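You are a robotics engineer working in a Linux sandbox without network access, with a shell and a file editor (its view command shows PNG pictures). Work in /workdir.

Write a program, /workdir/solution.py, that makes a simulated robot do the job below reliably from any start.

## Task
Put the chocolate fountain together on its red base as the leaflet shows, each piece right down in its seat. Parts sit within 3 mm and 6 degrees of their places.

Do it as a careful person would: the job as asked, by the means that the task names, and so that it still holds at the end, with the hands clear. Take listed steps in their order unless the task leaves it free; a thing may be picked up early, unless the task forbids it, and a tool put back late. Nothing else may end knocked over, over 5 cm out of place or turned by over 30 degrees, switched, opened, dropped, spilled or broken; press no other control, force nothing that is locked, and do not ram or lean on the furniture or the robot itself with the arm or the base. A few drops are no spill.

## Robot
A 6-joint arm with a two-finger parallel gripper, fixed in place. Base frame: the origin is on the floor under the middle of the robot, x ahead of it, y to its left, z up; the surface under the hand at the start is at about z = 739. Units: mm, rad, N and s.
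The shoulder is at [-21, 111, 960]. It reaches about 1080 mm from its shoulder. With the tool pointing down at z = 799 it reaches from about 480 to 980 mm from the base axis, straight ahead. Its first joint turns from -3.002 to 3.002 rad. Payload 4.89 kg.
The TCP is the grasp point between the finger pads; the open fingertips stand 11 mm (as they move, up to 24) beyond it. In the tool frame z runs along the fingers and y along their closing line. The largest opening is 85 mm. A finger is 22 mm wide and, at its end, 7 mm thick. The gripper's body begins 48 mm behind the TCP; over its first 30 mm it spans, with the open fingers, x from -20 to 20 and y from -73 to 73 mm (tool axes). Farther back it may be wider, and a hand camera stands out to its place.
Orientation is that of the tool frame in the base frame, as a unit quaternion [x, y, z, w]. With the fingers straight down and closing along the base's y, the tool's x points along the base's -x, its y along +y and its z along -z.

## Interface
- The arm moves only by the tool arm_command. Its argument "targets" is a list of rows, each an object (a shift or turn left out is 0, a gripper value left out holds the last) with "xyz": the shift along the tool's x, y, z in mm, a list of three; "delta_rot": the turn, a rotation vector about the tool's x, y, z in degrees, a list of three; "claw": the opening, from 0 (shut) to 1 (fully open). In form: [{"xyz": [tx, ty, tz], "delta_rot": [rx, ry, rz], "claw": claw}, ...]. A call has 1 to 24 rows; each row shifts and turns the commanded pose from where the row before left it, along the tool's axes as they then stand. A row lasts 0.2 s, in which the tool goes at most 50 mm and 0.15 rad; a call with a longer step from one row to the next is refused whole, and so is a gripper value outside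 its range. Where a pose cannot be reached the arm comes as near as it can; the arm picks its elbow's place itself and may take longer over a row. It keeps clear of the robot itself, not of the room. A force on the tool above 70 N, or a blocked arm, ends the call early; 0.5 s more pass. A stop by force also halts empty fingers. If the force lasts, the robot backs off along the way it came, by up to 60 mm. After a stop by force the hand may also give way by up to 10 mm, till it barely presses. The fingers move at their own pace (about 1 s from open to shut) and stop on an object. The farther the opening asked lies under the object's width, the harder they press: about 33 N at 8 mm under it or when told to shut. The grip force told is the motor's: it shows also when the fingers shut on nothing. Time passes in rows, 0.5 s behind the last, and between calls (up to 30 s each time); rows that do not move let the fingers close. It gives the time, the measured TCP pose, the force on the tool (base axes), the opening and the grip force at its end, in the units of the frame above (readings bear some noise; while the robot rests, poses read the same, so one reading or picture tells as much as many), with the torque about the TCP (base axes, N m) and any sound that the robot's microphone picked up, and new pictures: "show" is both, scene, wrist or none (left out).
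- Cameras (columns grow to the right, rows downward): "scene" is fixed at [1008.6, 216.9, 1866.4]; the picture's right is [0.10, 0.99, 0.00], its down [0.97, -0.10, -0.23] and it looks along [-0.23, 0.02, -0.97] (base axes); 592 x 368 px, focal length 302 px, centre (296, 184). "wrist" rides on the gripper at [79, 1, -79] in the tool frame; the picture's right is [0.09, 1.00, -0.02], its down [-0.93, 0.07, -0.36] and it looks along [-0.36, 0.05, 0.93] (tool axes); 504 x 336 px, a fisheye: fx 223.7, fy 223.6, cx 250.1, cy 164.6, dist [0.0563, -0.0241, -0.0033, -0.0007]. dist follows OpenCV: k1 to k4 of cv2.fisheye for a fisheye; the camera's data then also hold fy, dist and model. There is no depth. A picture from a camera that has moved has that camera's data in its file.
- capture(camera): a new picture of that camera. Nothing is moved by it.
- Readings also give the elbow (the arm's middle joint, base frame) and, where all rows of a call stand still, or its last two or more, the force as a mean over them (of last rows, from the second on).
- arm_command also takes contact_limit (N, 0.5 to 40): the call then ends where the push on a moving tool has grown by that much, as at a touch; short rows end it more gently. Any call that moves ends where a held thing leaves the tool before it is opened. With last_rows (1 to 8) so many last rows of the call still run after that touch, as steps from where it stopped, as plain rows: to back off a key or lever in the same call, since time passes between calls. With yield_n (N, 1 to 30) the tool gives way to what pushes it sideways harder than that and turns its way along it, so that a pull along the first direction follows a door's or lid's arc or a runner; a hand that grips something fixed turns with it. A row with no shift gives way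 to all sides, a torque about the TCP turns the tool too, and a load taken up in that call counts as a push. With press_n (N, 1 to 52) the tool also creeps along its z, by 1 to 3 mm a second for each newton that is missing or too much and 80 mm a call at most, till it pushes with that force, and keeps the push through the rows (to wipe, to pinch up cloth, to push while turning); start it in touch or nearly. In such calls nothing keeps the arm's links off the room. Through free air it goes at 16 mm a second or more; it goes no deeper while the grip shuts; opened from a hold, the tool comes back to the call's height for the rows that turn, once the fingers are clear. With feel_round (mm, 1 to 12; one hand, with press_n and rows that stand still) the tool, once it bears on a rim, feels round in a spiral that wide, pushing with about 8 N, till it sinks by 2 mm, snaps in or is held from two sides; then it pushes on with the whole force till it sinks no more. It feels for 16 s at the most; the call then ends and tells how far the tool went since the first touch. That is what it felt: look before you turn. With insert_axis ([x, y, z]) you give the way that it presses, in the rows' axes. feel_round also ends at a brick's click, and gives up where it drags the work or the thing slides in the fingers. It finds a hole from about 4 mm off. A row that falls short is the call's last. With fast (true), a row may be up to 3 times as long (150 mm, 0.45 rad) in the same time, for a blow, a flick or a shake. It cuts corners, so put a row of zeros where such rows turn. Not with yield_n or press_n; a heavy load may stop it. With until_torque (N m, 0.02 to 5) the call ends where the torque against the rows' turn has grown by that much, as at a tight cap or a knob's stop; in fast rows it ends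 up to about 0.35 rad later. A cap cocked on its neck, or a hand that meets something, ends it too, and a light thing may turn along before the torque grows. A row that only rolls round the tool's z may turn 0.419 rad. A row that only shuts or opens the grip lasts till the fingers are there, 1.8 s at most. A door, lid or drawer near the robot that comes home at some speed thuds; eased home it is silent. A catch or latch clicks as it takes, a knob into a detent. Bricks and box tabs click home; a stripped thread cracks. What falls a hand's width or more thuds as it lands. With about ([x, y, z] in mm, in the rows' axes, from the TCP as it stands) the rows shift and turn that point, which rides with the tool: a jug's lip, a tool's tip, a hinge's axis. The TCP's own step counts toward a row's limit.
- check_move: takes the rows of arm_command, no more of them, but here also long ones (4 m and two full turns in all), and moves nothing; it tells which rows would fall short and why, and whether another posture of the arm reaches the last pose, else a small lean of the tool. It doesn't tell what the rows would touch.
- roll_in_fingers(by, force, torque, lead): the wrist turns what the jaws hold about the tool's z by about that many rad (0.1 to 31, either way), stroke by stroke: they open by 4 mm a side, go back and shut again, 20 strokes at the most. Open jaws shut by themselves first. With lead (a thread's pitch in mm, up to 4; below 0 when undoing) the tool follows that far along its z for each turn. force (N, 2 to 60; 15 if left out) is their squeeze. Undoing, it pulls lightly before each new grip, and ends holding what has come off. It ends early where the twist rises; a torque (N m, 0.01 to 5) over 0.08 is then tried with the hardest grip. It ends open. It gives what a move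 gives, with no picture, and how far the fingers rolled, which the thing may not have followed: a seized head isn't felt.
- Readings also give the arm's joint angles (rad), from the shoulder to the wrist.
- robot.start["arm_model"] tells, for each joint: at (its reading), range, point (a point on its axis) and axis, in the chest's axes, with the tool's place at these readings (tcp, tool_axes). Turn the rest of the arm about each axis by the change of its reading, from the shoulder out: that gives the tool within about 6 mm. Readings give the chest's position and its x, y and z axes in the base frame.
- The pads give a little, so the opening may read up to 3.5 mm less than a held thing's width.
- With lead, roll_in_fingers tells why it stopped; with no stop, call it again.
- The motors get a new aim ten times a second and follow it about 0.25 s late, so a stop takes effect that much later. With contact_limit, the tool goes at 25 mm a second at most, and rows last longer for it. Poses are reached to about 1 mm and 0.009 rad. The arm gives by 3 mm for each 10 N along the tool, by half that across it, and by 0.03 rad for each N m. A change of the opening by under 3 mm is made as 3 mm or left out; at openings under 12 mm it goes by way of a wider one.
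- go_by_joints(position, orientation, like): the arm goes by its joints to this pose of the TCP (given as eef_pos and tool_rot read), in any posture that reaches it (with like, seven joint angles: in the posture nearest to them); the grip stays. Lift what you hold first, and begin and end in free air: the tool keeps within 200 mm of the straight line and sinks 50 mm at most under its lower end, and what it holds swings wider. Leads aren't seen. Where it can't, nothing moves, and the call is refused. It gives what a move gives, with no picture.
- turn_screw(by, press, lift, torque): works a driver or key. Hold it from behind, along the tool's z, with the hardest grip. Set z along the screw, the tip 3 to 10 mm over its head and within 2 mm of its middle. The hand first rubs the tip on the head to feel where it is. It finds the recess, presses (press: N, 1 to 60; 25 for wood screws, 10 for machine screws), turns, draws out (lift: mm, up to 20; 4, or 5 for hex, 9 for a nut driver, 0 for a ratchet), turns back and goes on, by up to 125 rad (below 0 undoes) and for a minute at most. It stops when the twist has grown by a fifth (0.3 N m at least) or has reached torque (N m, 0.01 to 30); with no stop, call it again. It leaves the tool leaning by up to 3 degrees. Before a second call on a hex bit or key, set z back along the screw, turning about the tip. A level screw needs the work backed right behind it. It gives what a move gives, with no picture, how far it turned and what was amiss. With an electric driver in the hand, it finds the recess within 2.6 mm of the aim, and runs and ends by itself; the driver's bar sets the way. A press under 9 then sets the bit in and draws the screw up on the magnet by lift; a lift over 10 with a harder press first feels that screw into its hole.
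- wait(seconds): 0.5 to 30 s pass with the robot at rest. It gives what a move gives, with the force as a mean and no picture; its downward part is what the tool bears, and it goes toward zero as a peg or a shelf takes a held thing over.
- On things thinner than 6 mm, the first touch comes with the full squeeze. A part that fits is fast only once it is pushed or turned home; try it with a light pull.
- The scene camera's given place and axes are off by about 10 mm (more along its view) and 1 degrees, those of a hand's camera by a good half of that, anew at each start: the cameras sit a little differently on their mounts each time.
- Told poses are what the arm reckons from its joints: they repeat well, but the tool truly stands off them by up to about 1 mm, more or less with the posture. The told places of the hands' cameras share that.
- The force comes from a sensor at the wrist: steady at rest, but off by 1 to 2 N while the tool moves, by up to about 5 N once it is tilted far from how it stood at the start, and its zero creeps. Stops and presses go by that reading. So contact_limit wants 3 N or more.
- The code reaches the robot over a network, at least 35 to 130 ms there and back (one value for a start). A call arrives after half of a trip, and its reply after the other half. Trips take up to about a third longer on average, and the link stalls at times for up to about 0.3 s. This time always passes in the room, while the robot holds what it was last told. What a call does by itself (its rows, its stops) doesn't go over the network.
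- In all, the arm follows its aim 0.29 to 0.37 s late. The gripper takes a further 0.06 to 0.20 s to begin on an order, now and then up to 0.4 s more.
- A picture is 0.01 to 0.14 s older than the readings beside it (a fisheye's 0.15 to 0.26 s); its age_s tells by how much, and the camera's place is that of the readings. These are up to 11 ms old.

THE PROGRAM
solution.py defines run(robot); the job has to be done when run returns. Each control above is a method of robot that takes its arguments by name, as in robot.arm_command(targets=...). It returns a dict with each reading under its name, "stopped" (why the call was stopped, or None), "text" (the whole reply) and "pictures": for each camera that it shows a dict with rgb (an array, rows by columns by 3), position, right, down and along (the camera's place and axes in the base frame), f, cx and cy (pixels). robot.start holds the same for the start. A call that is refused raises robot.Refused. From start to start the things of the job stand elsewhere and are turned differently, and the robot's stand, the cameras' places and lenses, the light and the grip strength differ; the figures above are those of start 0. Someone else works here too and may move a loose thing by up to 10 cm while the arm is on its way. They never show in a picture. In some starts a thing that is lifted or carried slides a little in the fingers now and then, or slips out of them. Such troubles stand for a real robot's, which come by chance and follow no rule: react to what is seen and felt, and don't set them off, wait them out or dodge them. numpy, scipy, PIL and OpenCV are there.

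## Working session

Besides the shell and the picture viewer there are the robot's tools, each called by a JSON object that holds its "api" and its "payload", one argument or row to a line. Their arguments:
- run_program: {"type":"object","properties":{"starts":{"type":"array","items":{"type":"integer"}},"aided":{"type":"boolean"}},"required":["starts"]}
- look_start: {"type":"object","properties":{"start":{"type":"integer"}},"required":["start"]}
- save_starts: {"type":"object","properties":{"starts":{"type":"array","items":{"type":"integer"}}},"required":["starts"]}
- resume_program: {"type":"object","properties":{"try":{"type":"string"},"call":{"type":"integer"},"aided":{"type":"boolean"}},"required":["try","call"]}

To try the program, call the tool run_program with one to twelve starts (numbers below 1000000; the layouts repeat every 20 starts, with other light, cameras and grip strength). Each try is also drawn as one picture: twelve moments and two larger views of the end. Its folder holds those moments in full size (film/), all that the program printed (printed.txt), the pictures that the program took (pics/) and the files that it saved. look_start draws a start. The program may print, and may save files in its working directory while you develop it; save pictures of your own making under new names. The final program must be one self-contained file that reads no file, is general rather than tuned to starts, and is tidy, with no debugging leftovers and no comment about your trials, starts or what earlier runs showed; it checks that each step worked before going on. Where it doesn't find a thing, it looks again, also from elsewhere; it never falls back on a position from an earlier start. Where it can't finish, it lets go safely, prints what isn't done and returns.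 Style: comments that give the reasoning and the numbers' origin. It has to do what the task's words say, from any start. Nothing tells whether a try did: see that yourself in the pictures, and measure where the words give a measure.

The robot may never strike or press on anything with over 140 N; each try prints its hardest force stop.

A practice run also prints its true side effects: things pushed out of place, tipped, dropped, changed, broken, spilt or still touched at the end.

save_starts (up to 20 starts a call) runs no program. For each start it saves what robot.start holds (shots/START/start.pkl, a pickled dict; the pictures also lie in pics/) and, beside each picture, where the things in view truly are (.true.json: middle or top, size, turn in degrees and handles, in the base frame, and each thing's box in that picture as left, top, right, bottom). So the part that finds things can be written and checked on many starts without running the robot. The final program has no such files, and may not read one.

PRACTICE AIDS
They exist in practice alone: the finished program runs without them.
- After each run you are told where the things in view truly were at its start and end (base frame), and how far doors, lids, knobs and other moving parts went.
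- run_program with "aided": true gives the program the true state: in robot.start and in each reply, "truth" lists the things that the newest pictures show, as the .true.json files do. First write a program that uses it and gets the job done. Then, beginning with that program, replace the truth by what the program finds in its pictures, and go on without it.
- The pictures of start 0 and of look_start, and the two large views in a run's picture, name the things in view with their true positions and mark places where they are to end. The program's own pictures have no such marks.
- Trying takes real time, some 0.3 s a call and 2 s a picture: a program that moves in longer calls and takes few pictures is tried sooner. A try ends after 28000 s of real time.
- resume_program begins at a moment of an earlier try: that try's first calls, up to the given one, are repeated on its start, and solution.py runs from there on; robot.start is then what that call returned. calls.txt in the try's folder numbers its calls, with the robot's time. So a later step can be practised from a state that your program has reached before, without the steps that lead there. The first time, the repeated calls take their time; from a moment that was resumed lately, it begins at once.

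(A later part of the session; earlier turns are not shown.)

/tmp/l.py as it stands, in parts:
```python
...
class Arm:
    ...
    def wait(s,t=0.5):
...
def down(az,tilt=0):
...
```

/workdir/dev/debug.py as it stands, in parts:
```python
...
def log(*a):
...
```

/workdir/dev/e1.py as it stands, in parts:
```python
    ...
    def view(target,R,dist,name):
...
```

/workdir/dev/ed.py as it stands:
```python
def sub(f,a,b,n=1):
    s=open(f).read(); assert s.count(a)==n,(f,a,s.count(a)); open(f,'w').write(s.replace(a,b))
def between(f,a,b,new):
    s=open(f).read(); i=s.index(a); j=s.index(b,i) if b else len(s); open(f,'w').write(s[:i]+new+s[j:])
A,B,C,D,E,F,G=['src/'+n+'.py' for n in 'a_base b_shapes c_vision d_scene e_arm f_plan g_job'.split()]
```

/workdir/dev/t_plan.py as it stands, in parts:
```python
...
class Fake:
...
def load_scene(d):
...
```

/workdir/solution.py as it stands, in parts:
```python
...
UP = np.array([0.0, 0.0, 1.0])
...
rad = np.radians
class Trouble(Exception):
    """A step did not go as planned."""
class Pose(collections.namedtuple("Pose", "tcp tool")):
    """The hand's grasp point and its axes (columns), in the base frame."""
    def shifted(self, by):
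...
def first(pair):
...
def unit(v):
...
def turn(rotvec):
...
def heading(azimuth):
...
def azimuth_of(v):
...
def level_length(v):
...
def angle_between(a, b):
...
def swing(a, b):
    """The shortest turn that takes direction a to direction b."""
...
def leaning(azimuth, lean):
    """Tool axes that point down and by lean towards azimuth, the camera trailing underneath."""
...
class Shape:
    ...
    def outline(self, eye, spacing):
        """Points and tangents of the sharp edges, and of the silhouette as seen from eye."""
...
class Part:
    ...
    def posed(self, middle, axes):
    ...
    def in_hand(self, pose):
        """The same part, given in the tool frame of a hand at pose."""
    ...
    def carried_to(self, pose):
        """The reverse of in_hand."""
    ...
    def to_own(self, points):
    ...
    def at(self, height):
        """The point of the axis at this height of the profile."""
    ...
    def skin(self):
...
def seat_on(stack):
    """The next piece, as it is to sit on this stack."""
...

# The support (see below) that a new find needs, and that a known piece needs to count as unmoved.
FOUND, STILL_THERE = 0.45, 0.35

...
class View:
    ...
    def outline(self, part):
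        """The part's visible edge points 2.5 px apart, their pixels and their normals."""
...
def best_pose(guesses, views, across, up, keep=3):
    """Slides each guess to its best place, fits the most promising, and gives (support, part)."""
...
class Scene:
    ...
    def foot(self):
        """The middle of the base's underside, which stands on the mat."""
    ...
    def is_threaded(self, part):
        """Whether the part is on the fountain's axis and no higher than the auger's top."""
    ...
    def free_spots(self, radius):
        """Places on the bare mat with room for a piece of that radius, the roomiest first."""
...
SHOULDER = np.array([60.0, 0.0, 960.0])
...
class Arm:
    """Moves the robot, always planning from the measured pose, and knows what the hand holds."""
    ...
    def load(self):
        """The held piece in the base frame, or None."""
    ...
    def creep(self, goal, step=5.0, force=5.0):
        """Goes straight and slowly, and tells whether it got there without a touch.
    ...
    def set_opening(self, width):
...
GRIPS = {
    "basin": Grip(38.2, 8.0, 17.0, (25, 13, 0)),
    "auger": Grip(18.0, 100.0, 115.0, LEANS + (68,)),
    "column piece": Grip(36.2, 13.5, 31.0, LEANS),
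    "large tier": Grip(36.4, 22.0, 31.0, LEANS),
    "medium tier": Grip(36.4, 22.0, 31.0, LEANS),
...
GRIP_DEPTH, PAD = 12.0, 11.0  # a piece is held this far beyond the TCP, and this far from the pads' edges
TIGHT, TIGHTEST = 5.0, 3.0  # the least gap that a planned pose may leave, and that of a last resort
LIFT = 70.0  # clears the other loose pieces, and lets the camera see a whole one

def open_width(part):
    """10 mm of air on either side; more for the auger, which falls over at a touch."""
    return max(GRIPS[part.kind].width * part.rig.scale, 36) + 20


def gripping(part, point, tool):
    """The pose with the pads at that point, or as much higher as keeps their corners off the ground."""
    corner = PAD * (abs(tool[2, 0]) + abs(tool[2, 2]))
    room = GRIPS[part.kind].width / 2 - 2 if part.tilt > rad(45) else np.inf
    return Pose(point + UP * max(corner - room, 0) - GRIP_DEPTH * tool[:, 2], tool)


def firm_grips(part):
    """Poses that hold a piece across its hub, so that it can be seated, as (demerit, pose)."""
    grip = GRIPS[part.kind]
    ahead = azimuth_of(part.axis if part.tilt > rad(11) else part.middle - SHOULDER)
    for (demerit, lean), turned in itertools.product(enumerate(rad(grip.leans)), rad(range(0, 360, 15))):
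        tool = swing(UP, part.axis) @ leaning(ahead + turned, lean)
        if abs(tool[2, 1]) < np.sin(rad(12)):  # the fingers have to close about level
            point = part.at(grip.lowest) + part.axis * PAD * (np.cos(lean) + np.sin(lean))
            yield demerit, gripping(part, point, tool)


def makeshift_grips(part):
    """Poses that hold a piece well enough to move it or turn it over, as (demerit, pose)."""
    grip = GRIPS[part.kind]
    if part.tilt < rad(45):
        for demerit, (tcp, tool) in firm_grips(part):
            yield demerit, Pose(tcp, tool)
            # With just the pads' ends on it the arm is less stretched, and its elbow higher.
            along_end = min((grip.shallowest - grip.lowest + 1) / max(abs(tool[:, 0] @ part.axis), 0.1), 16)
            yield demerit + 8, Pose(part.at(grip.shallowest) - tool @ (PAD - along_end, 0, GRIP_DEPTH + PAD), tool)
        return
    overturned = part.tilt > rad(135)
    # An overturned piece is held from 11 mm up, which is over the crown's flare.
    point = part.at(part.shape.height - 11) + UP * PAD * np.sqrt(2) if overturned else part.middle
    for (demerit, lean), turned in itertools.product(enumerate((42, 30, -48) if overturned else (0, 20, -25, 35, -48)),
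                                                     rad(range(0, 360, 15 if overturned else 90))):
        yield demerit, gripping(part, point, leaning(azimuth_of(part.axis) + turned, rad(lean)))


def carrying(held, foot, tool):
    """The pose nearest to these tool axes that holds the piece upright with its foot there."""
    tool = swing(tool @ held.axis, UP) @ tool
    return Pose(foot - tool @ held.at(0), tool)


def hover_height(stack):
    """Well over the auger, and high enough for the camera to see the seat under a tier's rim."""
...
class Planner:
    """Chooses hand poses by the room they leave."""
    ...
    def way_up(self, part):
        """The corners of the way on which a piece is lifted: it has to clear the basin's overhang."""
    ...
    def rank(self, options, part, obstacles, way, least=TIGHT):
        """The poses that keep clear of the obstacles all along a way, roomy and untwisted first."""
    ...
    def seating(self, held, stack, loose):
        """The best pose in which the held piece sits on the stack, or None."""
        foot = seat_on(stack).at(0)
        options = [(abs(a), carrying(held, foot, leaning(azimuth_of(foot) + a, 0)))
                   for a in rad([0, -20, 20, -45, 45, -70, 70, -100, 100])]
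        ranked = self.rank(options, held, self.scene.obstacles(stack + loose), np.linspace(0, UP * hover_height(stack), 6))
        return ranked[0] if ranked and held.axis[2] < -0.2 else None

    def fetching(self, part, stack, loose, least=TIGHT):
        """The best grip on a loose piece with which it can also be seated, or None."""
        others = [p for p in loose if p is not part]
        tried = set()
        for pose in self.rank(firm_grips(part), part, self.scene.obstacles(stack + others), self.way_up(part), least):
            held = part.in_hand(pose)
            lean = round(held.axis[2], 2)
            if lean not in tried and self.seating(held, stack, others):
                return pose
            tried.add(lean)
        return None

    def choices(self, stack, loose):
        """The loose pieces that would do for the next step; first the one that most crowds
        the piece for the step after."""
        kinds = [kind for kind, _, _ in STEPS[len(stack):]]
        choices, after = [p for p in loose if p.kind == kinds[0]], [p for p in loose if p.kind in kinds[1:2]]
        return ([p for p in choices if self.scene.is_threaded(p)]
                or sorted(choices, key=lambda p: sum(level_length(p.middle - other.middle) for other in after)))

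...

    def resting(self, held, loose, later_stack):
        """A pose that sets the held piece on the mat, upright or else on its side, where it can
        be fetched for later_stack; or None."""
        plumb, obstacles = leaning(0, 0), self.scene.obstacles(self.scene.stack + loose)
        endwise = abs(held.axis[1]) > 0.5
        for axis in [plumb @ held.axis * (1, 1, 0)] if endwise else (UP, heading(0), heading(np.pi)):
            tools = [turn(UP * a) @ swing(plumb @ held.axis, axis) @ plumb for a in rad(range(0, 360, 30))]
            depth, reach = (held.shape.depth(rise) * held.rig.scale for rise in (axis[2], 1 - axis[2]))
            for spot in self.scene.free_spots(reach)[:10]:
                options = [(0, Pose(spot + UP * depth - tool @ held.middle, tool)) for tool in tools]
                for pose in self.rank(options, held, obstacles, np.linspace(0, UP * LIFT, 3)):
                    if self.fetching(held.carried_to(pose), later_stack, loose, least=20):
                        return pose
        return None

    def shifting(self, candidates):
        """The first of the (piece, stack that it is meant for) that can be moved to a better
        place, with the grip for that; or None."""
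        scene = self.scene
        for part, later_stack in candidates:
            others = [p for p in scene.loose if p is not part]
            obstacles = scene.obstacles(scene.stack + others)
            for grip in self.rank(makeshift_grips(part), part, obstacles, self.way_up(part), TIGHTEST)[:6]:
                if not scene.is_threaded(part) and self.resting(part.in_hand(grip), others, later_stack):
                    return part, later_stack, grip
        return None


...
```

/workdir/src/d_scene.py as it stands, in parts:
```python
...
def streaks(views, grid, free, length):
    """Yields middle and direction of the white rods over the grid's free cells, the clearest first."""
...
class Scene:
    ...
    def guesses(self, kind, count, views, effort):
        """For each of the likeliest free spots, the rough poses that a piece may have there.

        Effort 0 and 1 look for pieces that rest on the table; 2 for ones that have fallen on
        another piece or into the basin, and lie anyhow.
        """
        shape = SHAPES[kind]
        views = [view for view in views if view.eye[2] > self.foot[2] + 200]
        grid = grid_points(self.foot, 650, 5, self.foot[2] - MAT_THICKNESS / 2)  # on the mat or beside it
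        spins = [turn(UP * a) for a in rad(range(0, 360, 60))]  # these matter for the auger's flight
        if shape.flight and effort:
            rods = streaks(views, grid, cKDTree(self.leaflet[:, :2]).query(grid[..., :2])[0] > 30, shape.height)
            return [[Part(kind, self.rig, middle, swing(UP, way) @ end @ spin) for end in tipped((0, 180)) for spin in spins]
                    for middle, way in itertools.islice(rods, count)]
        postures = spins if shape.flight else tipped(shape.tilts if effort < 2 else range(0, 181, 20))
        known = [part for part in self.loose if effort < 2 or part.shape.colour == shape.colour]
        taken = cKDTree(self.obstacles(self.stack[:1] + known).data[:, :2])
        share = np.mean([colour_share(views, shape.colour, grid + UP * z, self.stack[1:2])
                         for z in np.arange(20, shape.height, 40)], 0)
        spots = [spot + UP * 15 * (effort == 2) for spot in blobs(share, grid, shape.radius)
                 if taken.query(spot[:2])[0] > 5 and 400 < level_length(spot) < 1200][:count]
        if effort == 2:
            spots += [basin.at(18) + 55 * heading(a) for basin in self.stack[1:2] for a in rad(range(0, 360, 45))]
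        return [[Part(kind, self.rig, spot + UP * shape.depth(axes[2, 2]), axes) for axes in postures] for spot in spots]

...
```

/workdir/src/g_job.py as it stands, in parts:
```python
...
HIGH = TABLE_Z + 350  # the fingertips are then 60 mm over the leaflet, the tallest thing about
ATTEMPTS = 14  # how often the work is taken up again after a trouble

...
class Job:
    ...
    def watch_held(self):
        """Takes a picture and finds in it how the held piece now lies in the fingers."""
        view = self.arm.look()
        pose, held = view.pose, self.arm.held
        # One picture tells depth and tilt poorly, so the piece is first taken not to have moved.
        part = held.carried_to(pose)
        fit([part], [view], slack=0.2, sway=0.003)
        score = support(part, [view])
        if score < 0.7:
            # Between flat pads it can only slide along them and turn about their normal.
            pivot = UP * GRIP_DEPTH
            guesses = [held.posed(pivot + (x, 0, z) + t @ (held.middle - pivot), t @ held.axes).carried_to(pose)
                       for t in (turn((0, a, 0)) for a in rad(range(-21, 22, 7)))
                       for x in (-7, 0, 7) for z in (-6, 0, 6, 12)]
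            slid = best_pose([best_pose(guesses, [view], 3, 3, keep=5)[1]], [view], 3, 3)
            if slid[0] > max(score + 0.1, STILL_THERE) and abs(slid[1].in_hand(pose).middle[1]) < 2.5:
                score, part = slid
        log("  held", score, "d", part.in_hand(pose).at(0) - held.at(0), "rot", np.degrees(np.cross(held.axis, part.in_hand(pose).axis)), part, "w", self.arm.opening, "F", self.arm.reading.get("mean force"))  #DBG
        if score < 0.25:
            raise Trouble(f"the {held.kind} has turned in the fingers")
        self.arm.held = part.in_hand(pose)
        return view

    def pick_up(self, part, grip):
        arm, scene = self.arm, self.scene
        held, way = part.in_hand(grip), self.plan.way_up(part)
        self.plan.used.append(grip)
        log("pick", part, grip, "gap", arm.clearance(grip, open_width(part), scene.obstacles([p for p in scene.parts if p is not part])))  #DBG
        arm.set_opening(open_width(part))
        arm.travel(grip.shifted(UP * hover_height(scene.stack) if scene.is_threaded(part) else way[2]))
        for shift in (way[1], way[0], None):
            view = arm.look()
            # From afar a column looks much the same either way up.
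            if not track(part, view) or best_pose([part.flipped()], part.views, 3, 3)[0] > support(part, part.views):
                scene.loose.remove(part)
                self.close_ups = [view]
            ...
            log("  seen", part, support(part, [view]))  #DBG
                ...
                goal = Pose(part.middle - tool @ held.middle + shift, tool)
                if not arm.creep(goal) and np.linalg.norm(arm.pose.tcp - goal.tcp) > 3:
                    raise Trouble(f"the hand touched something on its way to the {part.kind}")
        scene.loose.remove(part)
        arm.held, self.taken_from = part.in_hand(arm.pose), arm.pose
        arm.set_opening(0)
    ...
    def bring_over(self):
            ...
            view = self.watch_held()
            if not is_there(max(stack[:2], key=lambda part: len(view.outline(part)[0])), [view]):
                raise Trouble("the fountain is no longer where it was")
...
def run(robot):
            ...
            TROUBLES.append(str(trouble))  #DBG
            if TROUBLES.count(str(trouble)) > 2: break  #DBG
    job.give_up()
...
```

View /workdir/dev/a.png

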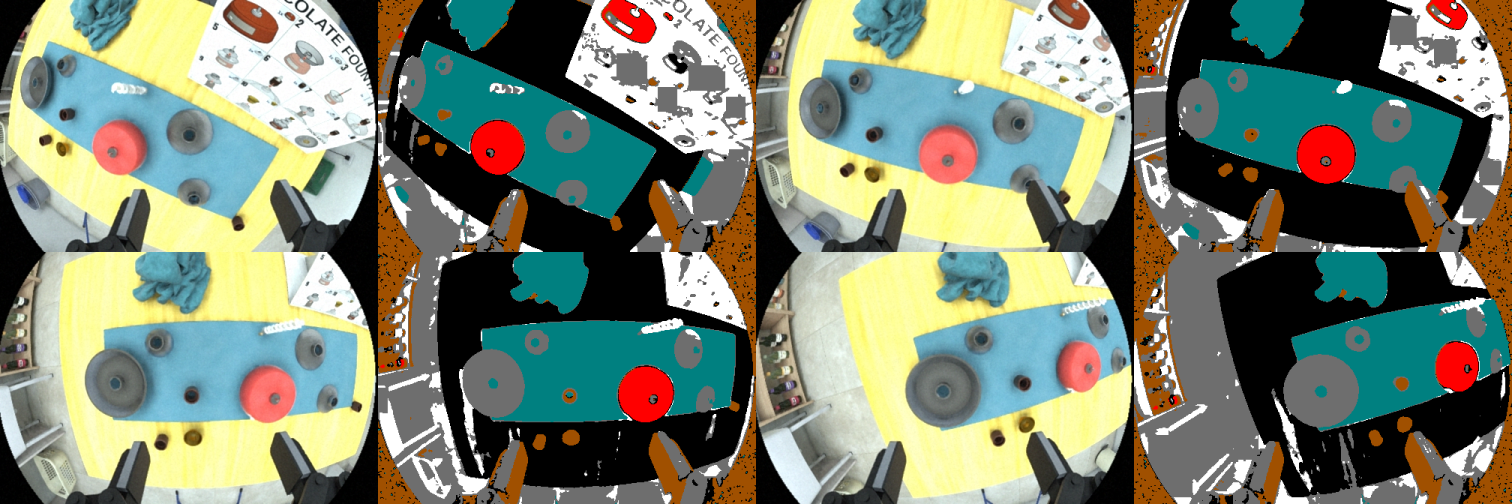

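```bash
cd /workdir && python3 - <<'E'
exec(open('dev/ed.py').read())
sub(D,'''            rods = streaks(views, grid, cKDTree(self.leaflet[:, :2]).query(grid[..., :2])[0] > 30, shape.height)
''','''            # The leaflet, and the floor beyond the mat's ends, are white as well.
            free = (cKDTree(self.leaflet[:, :2]).query(grid[..., :2])[0] > 30) & (level_length(grid - self.foot) < 480)
            rods = streaks(views, grid, free, shape.height)
''')
between(F,'def open_width','def carrying','''def open_width(part):
    """10 mm of air on either side of the hub; more where that would not do."""
    if part.shape.flight and part.tilt < rad(10):
        return 56  # the standing auger falls over at a touch
    if "tier" in part.kind and part.tilt > rad(90):
        return 68  # the fingers have to pass the dome
    return GRIPS[part.kind].width * part.rig.scale + 20


def gripping(part, point, tool):
    """The pose with the pads at that point, or as much higher as keeps their corners off the ground."""
    ground = part.middle[2] - part.shape.depth(part.axis[2]) * part.rig.scale
    corner = point[2] - PAD * (abs(tool[2, 0]) + abs(tool[2, 2]))
    least = 11 if part.tilt > rad(150) else 2  # an overturned crown is held over its flare
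    return Pose(point + UP * max(ground + least - corner, 0) - GRIP_DEPTH * tool[:, 2], tool)


def grips_across(part, lean, higher=0):
    """Poses that hold a piece across its hub, with the fingers leaning by lean from its axis."""
    ahead = azimuth_of(part.axis if level_length(part.axis) > 0.19 else part.middle - SHOULDER)
    point = part.at(GRIPS[part.kind].lowest + higher) + part.axis * PAD * (abs(np.cos(lean)) + np.sin(lean))
    for turned in rad(range(0, 360, 15)):
        tool = swing(UP, part.axis) @ leaning(ahead + turned, lean)
        if abs(tool[2, 1]) < 0.2 and tool[2, 2] < -0.3:  # the fingers close about level, and point down
            yield gripping(part, point, tool)


def firm_grips(part):
    """Poses that hold a piece so that it can be seated, as (demerit, pose)."""
    return [(demerit, pose) for demerit, lean in enumerate(rad(GRIPS[part.kind].leans))
            for pose in grips_across(part, lean)]


def makeshift_grips(part):
    """Poses that hold a piece well enough to move it or turn it over, as (demerit, pose)."""
    grip = GRIPS[part.kind]
    yield from firm_grips(part)
    if part.tilt < rad(20):
        # With just the pads' ends on it the arm is less stretched, and its elbow higher.
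        for demerit, (_, tool) in firm_grips(part):
            along_end = min((grip.shallowest - grip.lowest + 1) / max(abs(tool[:, 0] @ part.axis), 0.1), 16)
            yield demerit + 8, Pose(part.at(grip.shallowest) - tool @ (PAD - along_end, 0, GRIP_DEPTH + PAD), tool)
        return
    # The less the fingers lean from the piece's axis, the nearer to upright can they set it down.
    for lean, higher in itertools.product(rad(range(30, 151, 15)), (0, -40, 30, -80) if part.shape.flight else (0,)):
        yield from ((2 + 3 * lean + abs(higher) / 40, pose) for pose in grips_across(part, lean, higher))
    if part.shape.colour == "brown" and abs(part.axis[2]) < 0.45:  # by its two ends
        for lean, side in itertools.product(rad((0, 20, -25, 35, -48)), (-1, 1)):
            yield 10 + abs(lean), gripping(part, part.middle, leaning(azimuth_of(part.axis) + side * np.pi / 2, lean))


''')
between(F,'    def resting','    def shifting','''    def resting(self, held, loose, later_stack):
        """A pose that sets the held piece on the mat, upright or else on its side, where it can
        be fetched for later_stack; or None."""
        plumb, obstacles = leaning(0, 0), self.scene.obstacles(self.scene.stack + loose)
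        hanging = plumb @ held.axis
        postures = [UP] + [turn(side * rad(tilt) * unit(np.cross(UP, hanging))) @ UP
                           for tilt in held.shape.tilts if 45 < tilt < 135 for side in (1, -1)]
        for axis in (axis for axis in postures if angle_between(hanging, axis) < rad(80)):
            tools = [turn(UP * a) @ swing(hanging, axis) @ plumb for a in rad(range(0, 360, 30))]
            depth = held.shape.depth(axis[2]) * held.rig.scale
            for spot in self.scene.free_spots(held.shape.radius, obstacles)[:10]:
                poses = [Pose(spot + UP * depth - tool @ held.middle, tool) for tool in tools]
                options = [(0, pose) for pose in poses if obstacles.query(held.carried_to(pose).skin())[0].min() > 30]
                for pose in self.rank(options, held.carried_to(poses[0]), obstacles, np.linspace(0, UP * LIFT, 3)):
                    if self.fetching(held.carried_to(pose), later_stack, loose, least=20):
                        return pose
        return None

''')
sub(F,'ranked = self.rank(options, held, self.scene.obstacles(stack + loose), np.linspace(0, UP * hover_height(stack), 6))','''way = np.linspace(0, UP * hover_height(stack), 6)
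        ranked = self.rank(options, seat_on(stack), self.scene.obstacles(stack + loose), way)''')
sub(F,'''            for grip in self.rank(makeshift_grips(part), part, obstacles, self.way_up(part), TIGHTEST)[:6]:
                if not scene.is_threaded(part) and self.resting(part.in_hand(grip), others, later_stack):''','''            grips = self.rank(makeshift_grips(part), part, obstacles, self.way_up(part), TIGHTEST)
            for grip in distinct(part, grips):
                if not scene.is_threaded(part) and self.resting(part.in_hand(grip), others, later_stack):''')
between(F,'        tried = set()','    def choices','''        grips = self.rank(firm_grips(part), part, self.scene.obstacles(stack + others), self.way_up(part), least)
        return next((grip for grip in distinct(part, grips) if self.seating(part.in_hand(grip), stack, others)), None)

''')
sub(F,'def carrying','''def distinct(part, grips):
    """Of the grips that leave the piece lying alike in the hand, the first."""
    kept = {}
    for grip in grips:
        kept.setdefault(tuple(part.in_hand(grip).at(0).round()), grip)
    return kept.values()


def carrying''')
sub(G,'''key=lambda part: len(view.outline(part)[0])), [view]):''','''key=lambda part: len(view.outline(part)[0])), [view], GONE):''')
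sub(C,'''# The support (see below) that a new find needs, and that a known piece needs to count as unmoved.
FOUND, STILL_THERE = 0.45, 0.35''','''# The support (see below) that a new find needs, that a known piece needs to count as unmoved,
# and under which even a half-hidden piece is surely gone.
FOUND, STILL_THERE, GONE = 0.45, 0.35, 0.15''')
between(G,'        if score < 0.7:','        log("  held"','''        # Between flat pads it can only slide along them and turn about their normal.  The auger
        # is held by a few points of its flight, and may also roll and skew.
        motions = [(0.7, [turn((0, a, 0)) for a in rad(range(-21, 22, 7))], (-6, 0, 6, 12)),
                   (0.5, [turn((0, a, 0)) for a in rad(range(-60, 61, 10))], (-6, 0, 6, 12))]
        if held.shape.flight:
            motions[1] = 0.5, [turn(rad((a, b, 0))) @ turn(held.axis * rad(spin)) for a in range(-16, 17, 8)
                               for b in range(-16, 17, 8) for spin in range(0, 360, 60)], (0,)
        pivot = UP * GRIP_DEPTH
        for enough, turns, depths in motions:
            if score < enough:
                guesses = [held.posed(pivot + (x, 0, z) + t @ (held.middle - pivot), t @ held.axes).carried_to(pose)
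                           for t in turns for x in (-7, 0, 7) for z in depths]
                slid = best_pose([best_pose(guesses, [view], 3, 3, keep=5)[1]], [view], 3, 3)
                between_pads = slid[1].in_hand(pose).at(held.to_own(pivot)[2])
                if slid[0] > max(score + 0.1, STILL_THERE) and abs(between_pads[1]) < 2.5:
                    score, part = slid
''')
between(G,'                if not arm.creep(goal) and np.linalg','        arm.held, self.taken_from','''                # Beside a lying piece the fingertips come within a millimetre or two of the ground.
                if not arm.creep(goal) and np.linalg.norm(arm.pose.tcp - goal.tcp) > (7 if lying else 3):
                    raise Trouble(f"the hand touched something on its way to the {part.kind}")
        if lying and part.shape.flight:  # it is so thin that they have to go right down
            arm.creep(arm.pose.shifted(UP * -6), step=1.2)
            arm.follow([arm.pose.shifted(UP * 1)])
        scene.loose.remove(part)
''')
sub(G,'held, way = part.in_hand(grip), self.plan.way_up(part)','held, way, lying = part.in_hand(grip), self.plan.way_up(part), part.tilt > rad(45)')
sub(G,'ATTEMPTS = 14','ATTEMPTS = 30')
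E
cat > dev/inject.py <<'E'

# dev only: let each piece fall once, at a random point of its carry
_follow, _bring = Arm.follow, Job.bring_over
INJ = dict(left=None, done=set(), rng=None)
def follow(self, poses, **limits):
    if INJ['left'] is not None and self.held:
        n = INJ['left']
        if n < len(poses):
            INJ['left'] = None
            _follow(self, poses[:n])
            log("INJECT", self.load)
            self.reading = self.robot.arm_command(targets=[{"claw": (self.opening + 5) / 85}])
            self.reading = self.robot.wait(seconds=1.0)
            self.set_opening(0)
            return _follow(self, poses[n:], **limits)
        INJ['left'] -= len(poses)
    return _follow(self, poses, **limits)
def bring(self):
    if INJ['rng'] is None: INJ['rng'] = np.random.default_rng(int(abs(self.scene.rig.mount[3]) * 1e6))
    k = len(self.scene.stack)
    if k not in INJ['done'] and k > 1:
        INJ['done'].add(k); INJ['left'] = int(INJ['rng'].uniform(0, 50))
    try: _bring(self)
    finally: INJ['left'] = None
Arm.follow, Job.bring_over = follow, bring
E
cat > dev/build.sh <<'E'
#!/bin/bash
# build.sh dev | final | FILE (dev plus that test harness)
cd /workdir
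if [ "$1" = final ]; then cat src/*.py | grep -v '#DBG$' > solution.py; elif [ "$1" = dev ]; then cat src/*.py dev/debug.py > solution.py; else cat src/*.py dev/debug.py $1 > solution.py; fi
python3 -m py_compile solution.py && wc -l solution.py
E
sed -i 's/if TROUBLES.count(str(trouble)) > 2: break/if TROUBLES[-3:].count(str(trouble)) > 2 and "slipped" not in str(trouble): break/' src/g_job.py
cat > dev/t_rand.py <<'E'
# random fallen poses: can the planner recover?
import sys; args=sys.argv[1:]; sys.argv=['']
exec(open('dev/t_plan.py').read())
rng=np.random.default_rng(int(args[0])); res=collections.defaultdict(collections.Counter)
for d in args[1:]:
  for step,tilt in ((2,90),(3,90),(5,180),(6,131),(8,118),(9,67),(9,180)):
    sc=load_scene(d); arm=Arm(Fake(pickle.load(open(d+'/start.pkl','rb'))),sc); pl=Planner(arm,sc)
    while len(sc.stack)<step: sc.loose.remove(pl.choices(sc.stack,sc.loose)[0]); sc.stack.append(seat_on(sc.stack))
    p0=pl.choices(sc.stack,sc.loose)[0]; sc.loose.remove(p0); base=list(sc.loose); ob=sc.obstacles(sc.parts)
    for k in range(6):
        while True:
            ax=turn(heading(rng.uniform(0,7))*rad(tilt+.3)); m=p0.middle+(sc.foot-p0.middle)*rng.uniform(0,.6)+rng.normal(0,40,3); m[2]=sc.foot[2]+p0.shape.depth(ax[2,2])*sc.rig.scale
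            p=p0.posed(m,ax)
            if ob.query(p.skin())[0].min()>4 and level_length(m-sc.foot)>80: break
        sc.loose=base+[p]; t0=time.time()
        if pl.fetching(p,sc.stack,sc.loose): r='direct'
        else:
            sh=pl.shifting([(p,sc.stack)])
            if sh: q=pl.resting(p.in_hand(sh[2]),base,sc.stack); r='shift%.0f'%np.degrees(p.in_hand(sh[2]).carried_to(q).tilt)
            else: r='NOREST' if pl.rank(makeshift_grips(p),p,ob,pl.way_up(p),3) else 'NOGRIP%.0f'%ob.query(p.skin())[0].min()
        res[p.kind,tilt][r]+=1
for k,v in res.items(): print(k,dict(v))
E
time (python3 dev/t_rand.py 1 runs/017_start3[569] > dev/o1.txt 2>&1 & python3 dev/t_rand.py 2 runs/017_start4[012] > dev/o2.txt 2>&1; wait); cat dev/o1.txt dev/o2.txt
```

```text
('auger', 90) {'shift90': 6, 'direct': 11, 'NOGRIP8': 1}
('column piece', 90) {'shift90': 10, 'direct': 8}
('column piece', 180) {'shift90': 18}
('medium tier', 131) {'NOREST': 17, 'NOGRIP11': 1}
('small tier', 118) {'shift118': 11, 'direct': 6, 'NOGRIP20': 1}
('crown', 67) {'shift67': 3, 'shift0': 4, 'direct': 11}
('crown', 180) {'NOREST': 18}
('auger', 90) {'shift90': 13, 'direct': 5}
('column piece', 90) {'shift90': 13, 'direct': 4, 'NOGRIP70': 1}
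('column piece', 180) {'shift90': 18}
('medium tier', 131) {'NOREST': 9, 'NOGRIP44': 1, 'NOGRIP117': 1, 'NOGRIP112': 1, 'NOGRIP9': 1, 'NOGRIP18': 1, 'NOGRIP13': 1, 'NOGRIP41': 1, 'NOGRIP11': 1, 'NOGRIP23': 1}
('small tier', 118) {'NOGRIP13': 1, 'NOGRIP29': 1, 'shift118': 10, 'direct': 6}
('crown', 67) {'direct': 15, 'shift67': 2, 'NOGRIP44': 1}
('crown', 180) {'NOREST': 18}
real	2m10.229s
user	4m11.762s
sys	0m0.684s
```

```bash
cd /workdir && wc -l src/*.py && cat src/a_base.py src/b_shapes.py
```

```text
   70 src/a_base.py
  197 src/b_shapes.py
  251 src/c_vision.py
  204 src/d_scene.py
  203 src/e_arm.py
  191 src/f_plan.py
  379 src/g_job.py
 1495 total
import collections
import functools
import itertools

import cv2
import numpy as np
from scipy import ndimage
from scipy.spatial import cKDTree
from scipy.spatial.transform import Rotation

UP = np.array([0.0, 0.0, 1.0])
TABLE_Z = 739.0  # as the task gives it; only a first guess, the cameras find the true heights
rad = np.radians


class Trouble(Exception):
    """A step did not go as planned."""


class Pose(collections.namedtuple("Pose", "tcp tool")):
    """The hand's grasp point and its axes (columns), in the base frame."""

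    def shifted(self, by):
        return Pose(self.tcp + by, self.tool)


def first(pair):
    return pair[0]


def unit(v):
    v = np.asarray(v, float)
    return v / np.maximum(np.linalg.norm(v, axis=-1, keepdims=True), 1e-12)


def turn(rotvec):
    return Rotation.from_rotvec(rotvec).as_matrix()


def heading(azimuth):
    return np.array([np.cos(azimuth), np.sin(azimuth), 0.0])


def azimuth_of(v):
    return np.arctan2(v[1], v[0])


def level_length(v):
    return np.hypot(v[..., 0], v[..., 1])


def angle_between(a, b):
    return np.arctan2(np.linalg.norm(np.cross(a, b)), a @ b)


def swing(a, b):
    """The shortest turn that takes direction a to direction b."""
    return turn(unit(np.cross(a, b)) * angle_between(a, b))


def leaning(azimuth, lean):
    """Tool axes that point down and by lean towards azimuth, the camera trailing underneath."""
    return turn(UP * azimuth) @ turn((0, np.pi - lean, 0))


def grid_points(centre, reach, step, z):
    line = np.arange(-reach, reach + 0.1, step)
    return np.stack(np.meshgrid(centre[0] + line, centre[1] + line, [z], indexing="ij"), -1)[:, :, 0]


# ------------------------------------------------------------------------------ the pieces

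class Shape:
    """A solid of revolution.

    The profile (radius, height) runs anticlockwise round the section; SHARP marks the
    corners that show as circles in a picture.  tilts are the angles (degrees) at which its
    axis can come to rest, and flight is a helix (radius, lowest and highest point, turns).
    """

    def __init__(self, colour, tilts, profile, flight=None):
        self.colour, self.tilts, self.flight = colour, tilts, flight
        self.corners = np.array([p[:2] for p in profile], float)
        self.sides = list(zip(self.corners, np.roll(self.corners, -1, axis=0)))
        self.radius, self.height = self.corners.max(axis=0)
        self.sharp = [SHARP in p[2:] for p in profile]
        skin = [self.curve(r, z, z, 1, 8.0)[0] for a, b in self.sides
                for r, z in np.linspace(a, b, int(np.linalg.norm(b - a) / 8) + 1, endpoint=False)]
        self.skin = np.vstack(skin + ([self.curve(*flight, 8.0)[0]] if flight else []))

    @staticmethod
    def curve(r, z0, z1, turns, spacing):
        sweep = 2 * np.pi * turns
        t = np.linspace(0, 1, int(np.clip(abs(sweep) * r / spacing, 8, 120)), endpoint=False)
        cos, sin = np.cos(sweep * t), np.sin(sweep * t)
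        return (np.column_stack([r * cos, r * sin, z0 + (z1 - z0) * t]),
                unit(np.column_stack([-r * sweep * sin, r * sweep * cos, z1 - z0 + 0 * t])))

    def outline(self, eye, spacing):
        """Points and tangents of the sharp edges, and of the silhouette as seen from eye."""
        lines = [self.curve(*self.flight, spacing)] if self.flight else []
        for i, ((r0, z0), (r1, z1)) in enumerate(self.sides):
            # A rounded corner shows where just one of its two faces is turned to the eye.
            ring, tangents = self.curve(r0, z0, z0, 1, spacing)
            outward = ring[:, :2] @ eye[:2] / max(r0, 1e-6) - r0
            before, after = (outward * dz > (eye[2] - z0) * dr
                             for dr, dz in ((r0, z0) - self.corners[i - 1], (r1 - r0, z1 - z0)))
            shown = (self.sharp[i] | (before != after)) & (r0 > 0)
            lines.append((ring[shown], tangents[shown]))
            if z1 - z0 < 1.5:
                continue
            # A sight line grazes a cone where the cone's normal is square to it.
            cosine = (r0 + (eye[2] - z0) * (r1 - r0) / (z1 - z0)) / max(np.hypot(*eye[:2]), 1e-6)
            if abs(cosine) > 0.98:
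                continue
            n = int(np.hypot(r1 - r0, z1 - z0) / spacing) + 1
            for side in (-1, 1):
                out = heading(np.arctan2(eye[1], eye[0]) + side * np.arccos(cosine))
                along = out * (r1 - r0) + UP * (z1 - z0)
                lines.append((out * r0 + UP * z0 + np.outer(np.arange(n) + 0.5, along / n),
                              np.tile(unit(along), (n, 1))))
        return map(np.vstack, zip(*lines))

    def hides(self, eye, points):
        """Which of the points lie behind this solid."""
        way, far = unit(eye - points), np.linalg.norm(eye - points, axis=1)[:, None]
        r0, z0 = self.corners.T
        dr, dz = (np.roll(self.corners, -1, axis=0) - self.corners).T
        dz = np.where(np.abs(dz) < 0.01, 0.01, dz)  # a flat ring is a very blunt cone
        # At distance t along a sight line each cone's radius is r + k t; the line meets the
        # cone where its own distance from the axis equals that.
        r, k = r0 + (points[:, 2:] - z0) * dr / dz, way[:, 2:] * dr / dz
        a = (way[:, :2] ** 2).sum(1)[:, None] - k * k
        b = (way[:, :2] * points[:, :2]).sum(1)[:, None] - r * k
        c = (points[:, :2] ** 2).sum(1)[:, None] - r * r
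        hidden = np.zeros(len(points), bool)
        with np.errstate(invalid="ignore", divide="ignore"):
            root = np.sqrt(b * b - a * c)
            for t in ((root - b) / a, (-root - b) / a):
                share = (points[:, 2:] + t * way[:, 2:] - z0) / dz
                hidden |= ((t > 0.7) & (t < far) & (share >= 0) & (share <= 1)).any(1)
        return hidden

    def depth(self, rise):
        """How far the lowest point lies under the middle, if the axis' z is rise."""
        r, z = self.corners.T
        return np.max(r * np.sqrt(max(1 - rise ** 2, 0)) - (z - self.height / 2) * rise)


def tier_profile(rim):
    dome = [(18.2 + (rim - 18.2) * share, z) for share, z in ((0.94, 5), (0.77, 11.5), (0.45, 17))]
    return [(10.2, 8, SHARP), (rim, 0, SHARP), *dome, (18.2, 19.9, SHARP), (18.2, 35.6, SHARP),
            (15.3, 35.6), (14.4, 34.5, SHARP), (14.4, 25.6), (10.2, 25.6, SHARP)]


# The sections were measured from calibrated close-ups of one set.  Other sets differ from it
# by one common factor, which is fitted together with the camera's mount.  The small tilts are
# those of a piece that stands on the mat's edge.
SHARP = "sharp"
SHAPES = {
    "base": Shape("red", (0,), [
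        (0, 0), (69.8, 0.5, SHARP), (74.8, 5), (68, 48), (64.8, 53.5), (62.2, 56, SHARP),
        (12.9, 55.8, SHARP), (12.6, 65.4, SHARP), (3.6, 65.4), (3.6, 79), (2.6, 80.4, SHARP), (0, 80.4)]),
    "basin": Shape("grey", (0, 5), [
        (14.7, 0, SHARP), (66, 0), (70.7, 3.1, SHARP), (89.7, 37.6, SHARP), (84.8, 37.1, SHARP),
        (69.5, 5.5, SHARP), (19.1, 2.6, SHARP), (19.1, 26.1, SHARP), (15.3, 26.1), (14.4, 25, SHARP)]),
    "auger": Shape("grey", (0, 90), [
        (0, 0), (9, 0, SHARP), (9, 16.8, SHARP), (4.5, 16.8), (4.5, 164.3, SHARP), (0, 164.3)],
        flight=(9, 19, 157, 7.02)),
    "column piece": Shape("brown", (0, 10, 90, 180), [
        (10.2, 0, SHARP), (13.6, 0.2, SHARP), (13.8, 8.8), (18.0, 8.8, SHARP), (18.1, 40.9, SHARP),
        (15.3, 40.9), (14.4, 39.9, SHARP), (14.4, 31.2, SHARP), (10.2, 31.2, SHARP)]),
    "large tier": Shape("grey", (0, 10), tier_profile(60.3)),
    "medium tier": Shape("grey", (0, 10, 131), tier_profile(48.7)),
    "small tier": Shape("grey", (0, 10, 118), tier_profile(36.8)),
    "crown": Shape("brown", (0, 10, 67, 180), [
        (10.2, 0, SHARP), (13.6, 0.1, SHARP), (13.7, 8.6), (17.9, 8.6, SHARP), (17.9, 19.9, SHARP),
        (25.2, 28.5, SHARP), (23.3, 29.5, SHARP), (16, 21.1), (10.2, 21.1, SHARP)]),
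}

# The leaflet's steps, after the base as step 0: the piece, the step whose piece carries it,
# and the height of its foot on that piece's profile when it is right down.
STEPS = [
    ("base", None, None),
    ("basin", 0, 56.3),
    ("auger", 0, 65.5),
    ("column piece", 1, 17.3),
    ("large tier", 3, 24.0),
    ("column piece", 4, 26.8),
    ("medium tier", 5, 24.0),
    ("column piece", 6, 26.8),
    ("small tier", 7, 24.0),
    ("crown", 8, 27.0),
]


class Rig:
    """What is calibrated once in a run: the error of the hand camera's told pose (a turn and
    a shift in its own axes) and the size of this set of pieces."""

    def __init__(self):
        self.mount = np.zeros(6)
        self.scale = 1.0


class Part:
    """A piece at a pose: its middle, and its axes with z from foot to top."""

    def __init__(self, kind, rig, middle, axes=np.eye(3)):
        self.kind, self.shape, self.rig = kind, SHAPES[kind], rig
        self.middle, self.axes = np.array(middle, float), axes
        self.views = []  # the pictures that have shown it at this pose

    def posed(self, middle, axes):
        return Part(self.kind, self.rig, middle, axes)

    def in_hand(self, pose):
        """The same part, given in the tool frame of a hand at pose."""
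        return self.posed((self.middle - pose.tcp) @ pose.tool, pose.tool.T @ self.axes)

    def carried_to(self, pose):
        """The reverse of in_hand."""
        return self.posed(pose.tcp + pose.tool @ self.middle, pose.tool @ self.axes)

    def flipped(self):
        return self.posed(self.middle, self.axes * (1, -1, -1))

    @property
    def axis(self):
        return self.axes[:, 2]

    @property
    def tilt(self):
        return angle_between(self.axis, UP)

    def to_world(self, points):
        return self.middle + self.rig.scale * (points - UP * self.shape.height / 2) @ self.axes.T

    def to_own(self, points):
        return (points - self.middle) @ self.axes / self.rig.scale + UP * self.shape.height / 2

    def at(self, height):
        """The point of the axis at this height of the profile."""
        return self.to_world(UP * height)

    def skin(self):
        return self.to_world(self.shape.skin)


def overlap(a, b):
    """Whether two parts claim the same matter; ones that merely touch share a sixth of it at most."""
    small, large = sorted((a.skin(), b.skin()), key=len)
    return np.mean(cKDTree(large).query(small)[0] < 6) > 0.3


def seat_on(stack):
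    """The next piece, as it is to sit on this stack."""
    kind, carrier, height = STEPS[len(stack)]
    rig = stack[0].rig
    return Part(kind, rig, stack[carrier].at(height) + UP * rig.scale * SHAPES[kind].height / 2)


def headroom(stack):
    """How far above its seat the next piece's foot passes the top of all that stands."""
    return max(part.at(part.shape.height)[2] for part in stack) - seat_on(stack).at(0)[2]
```

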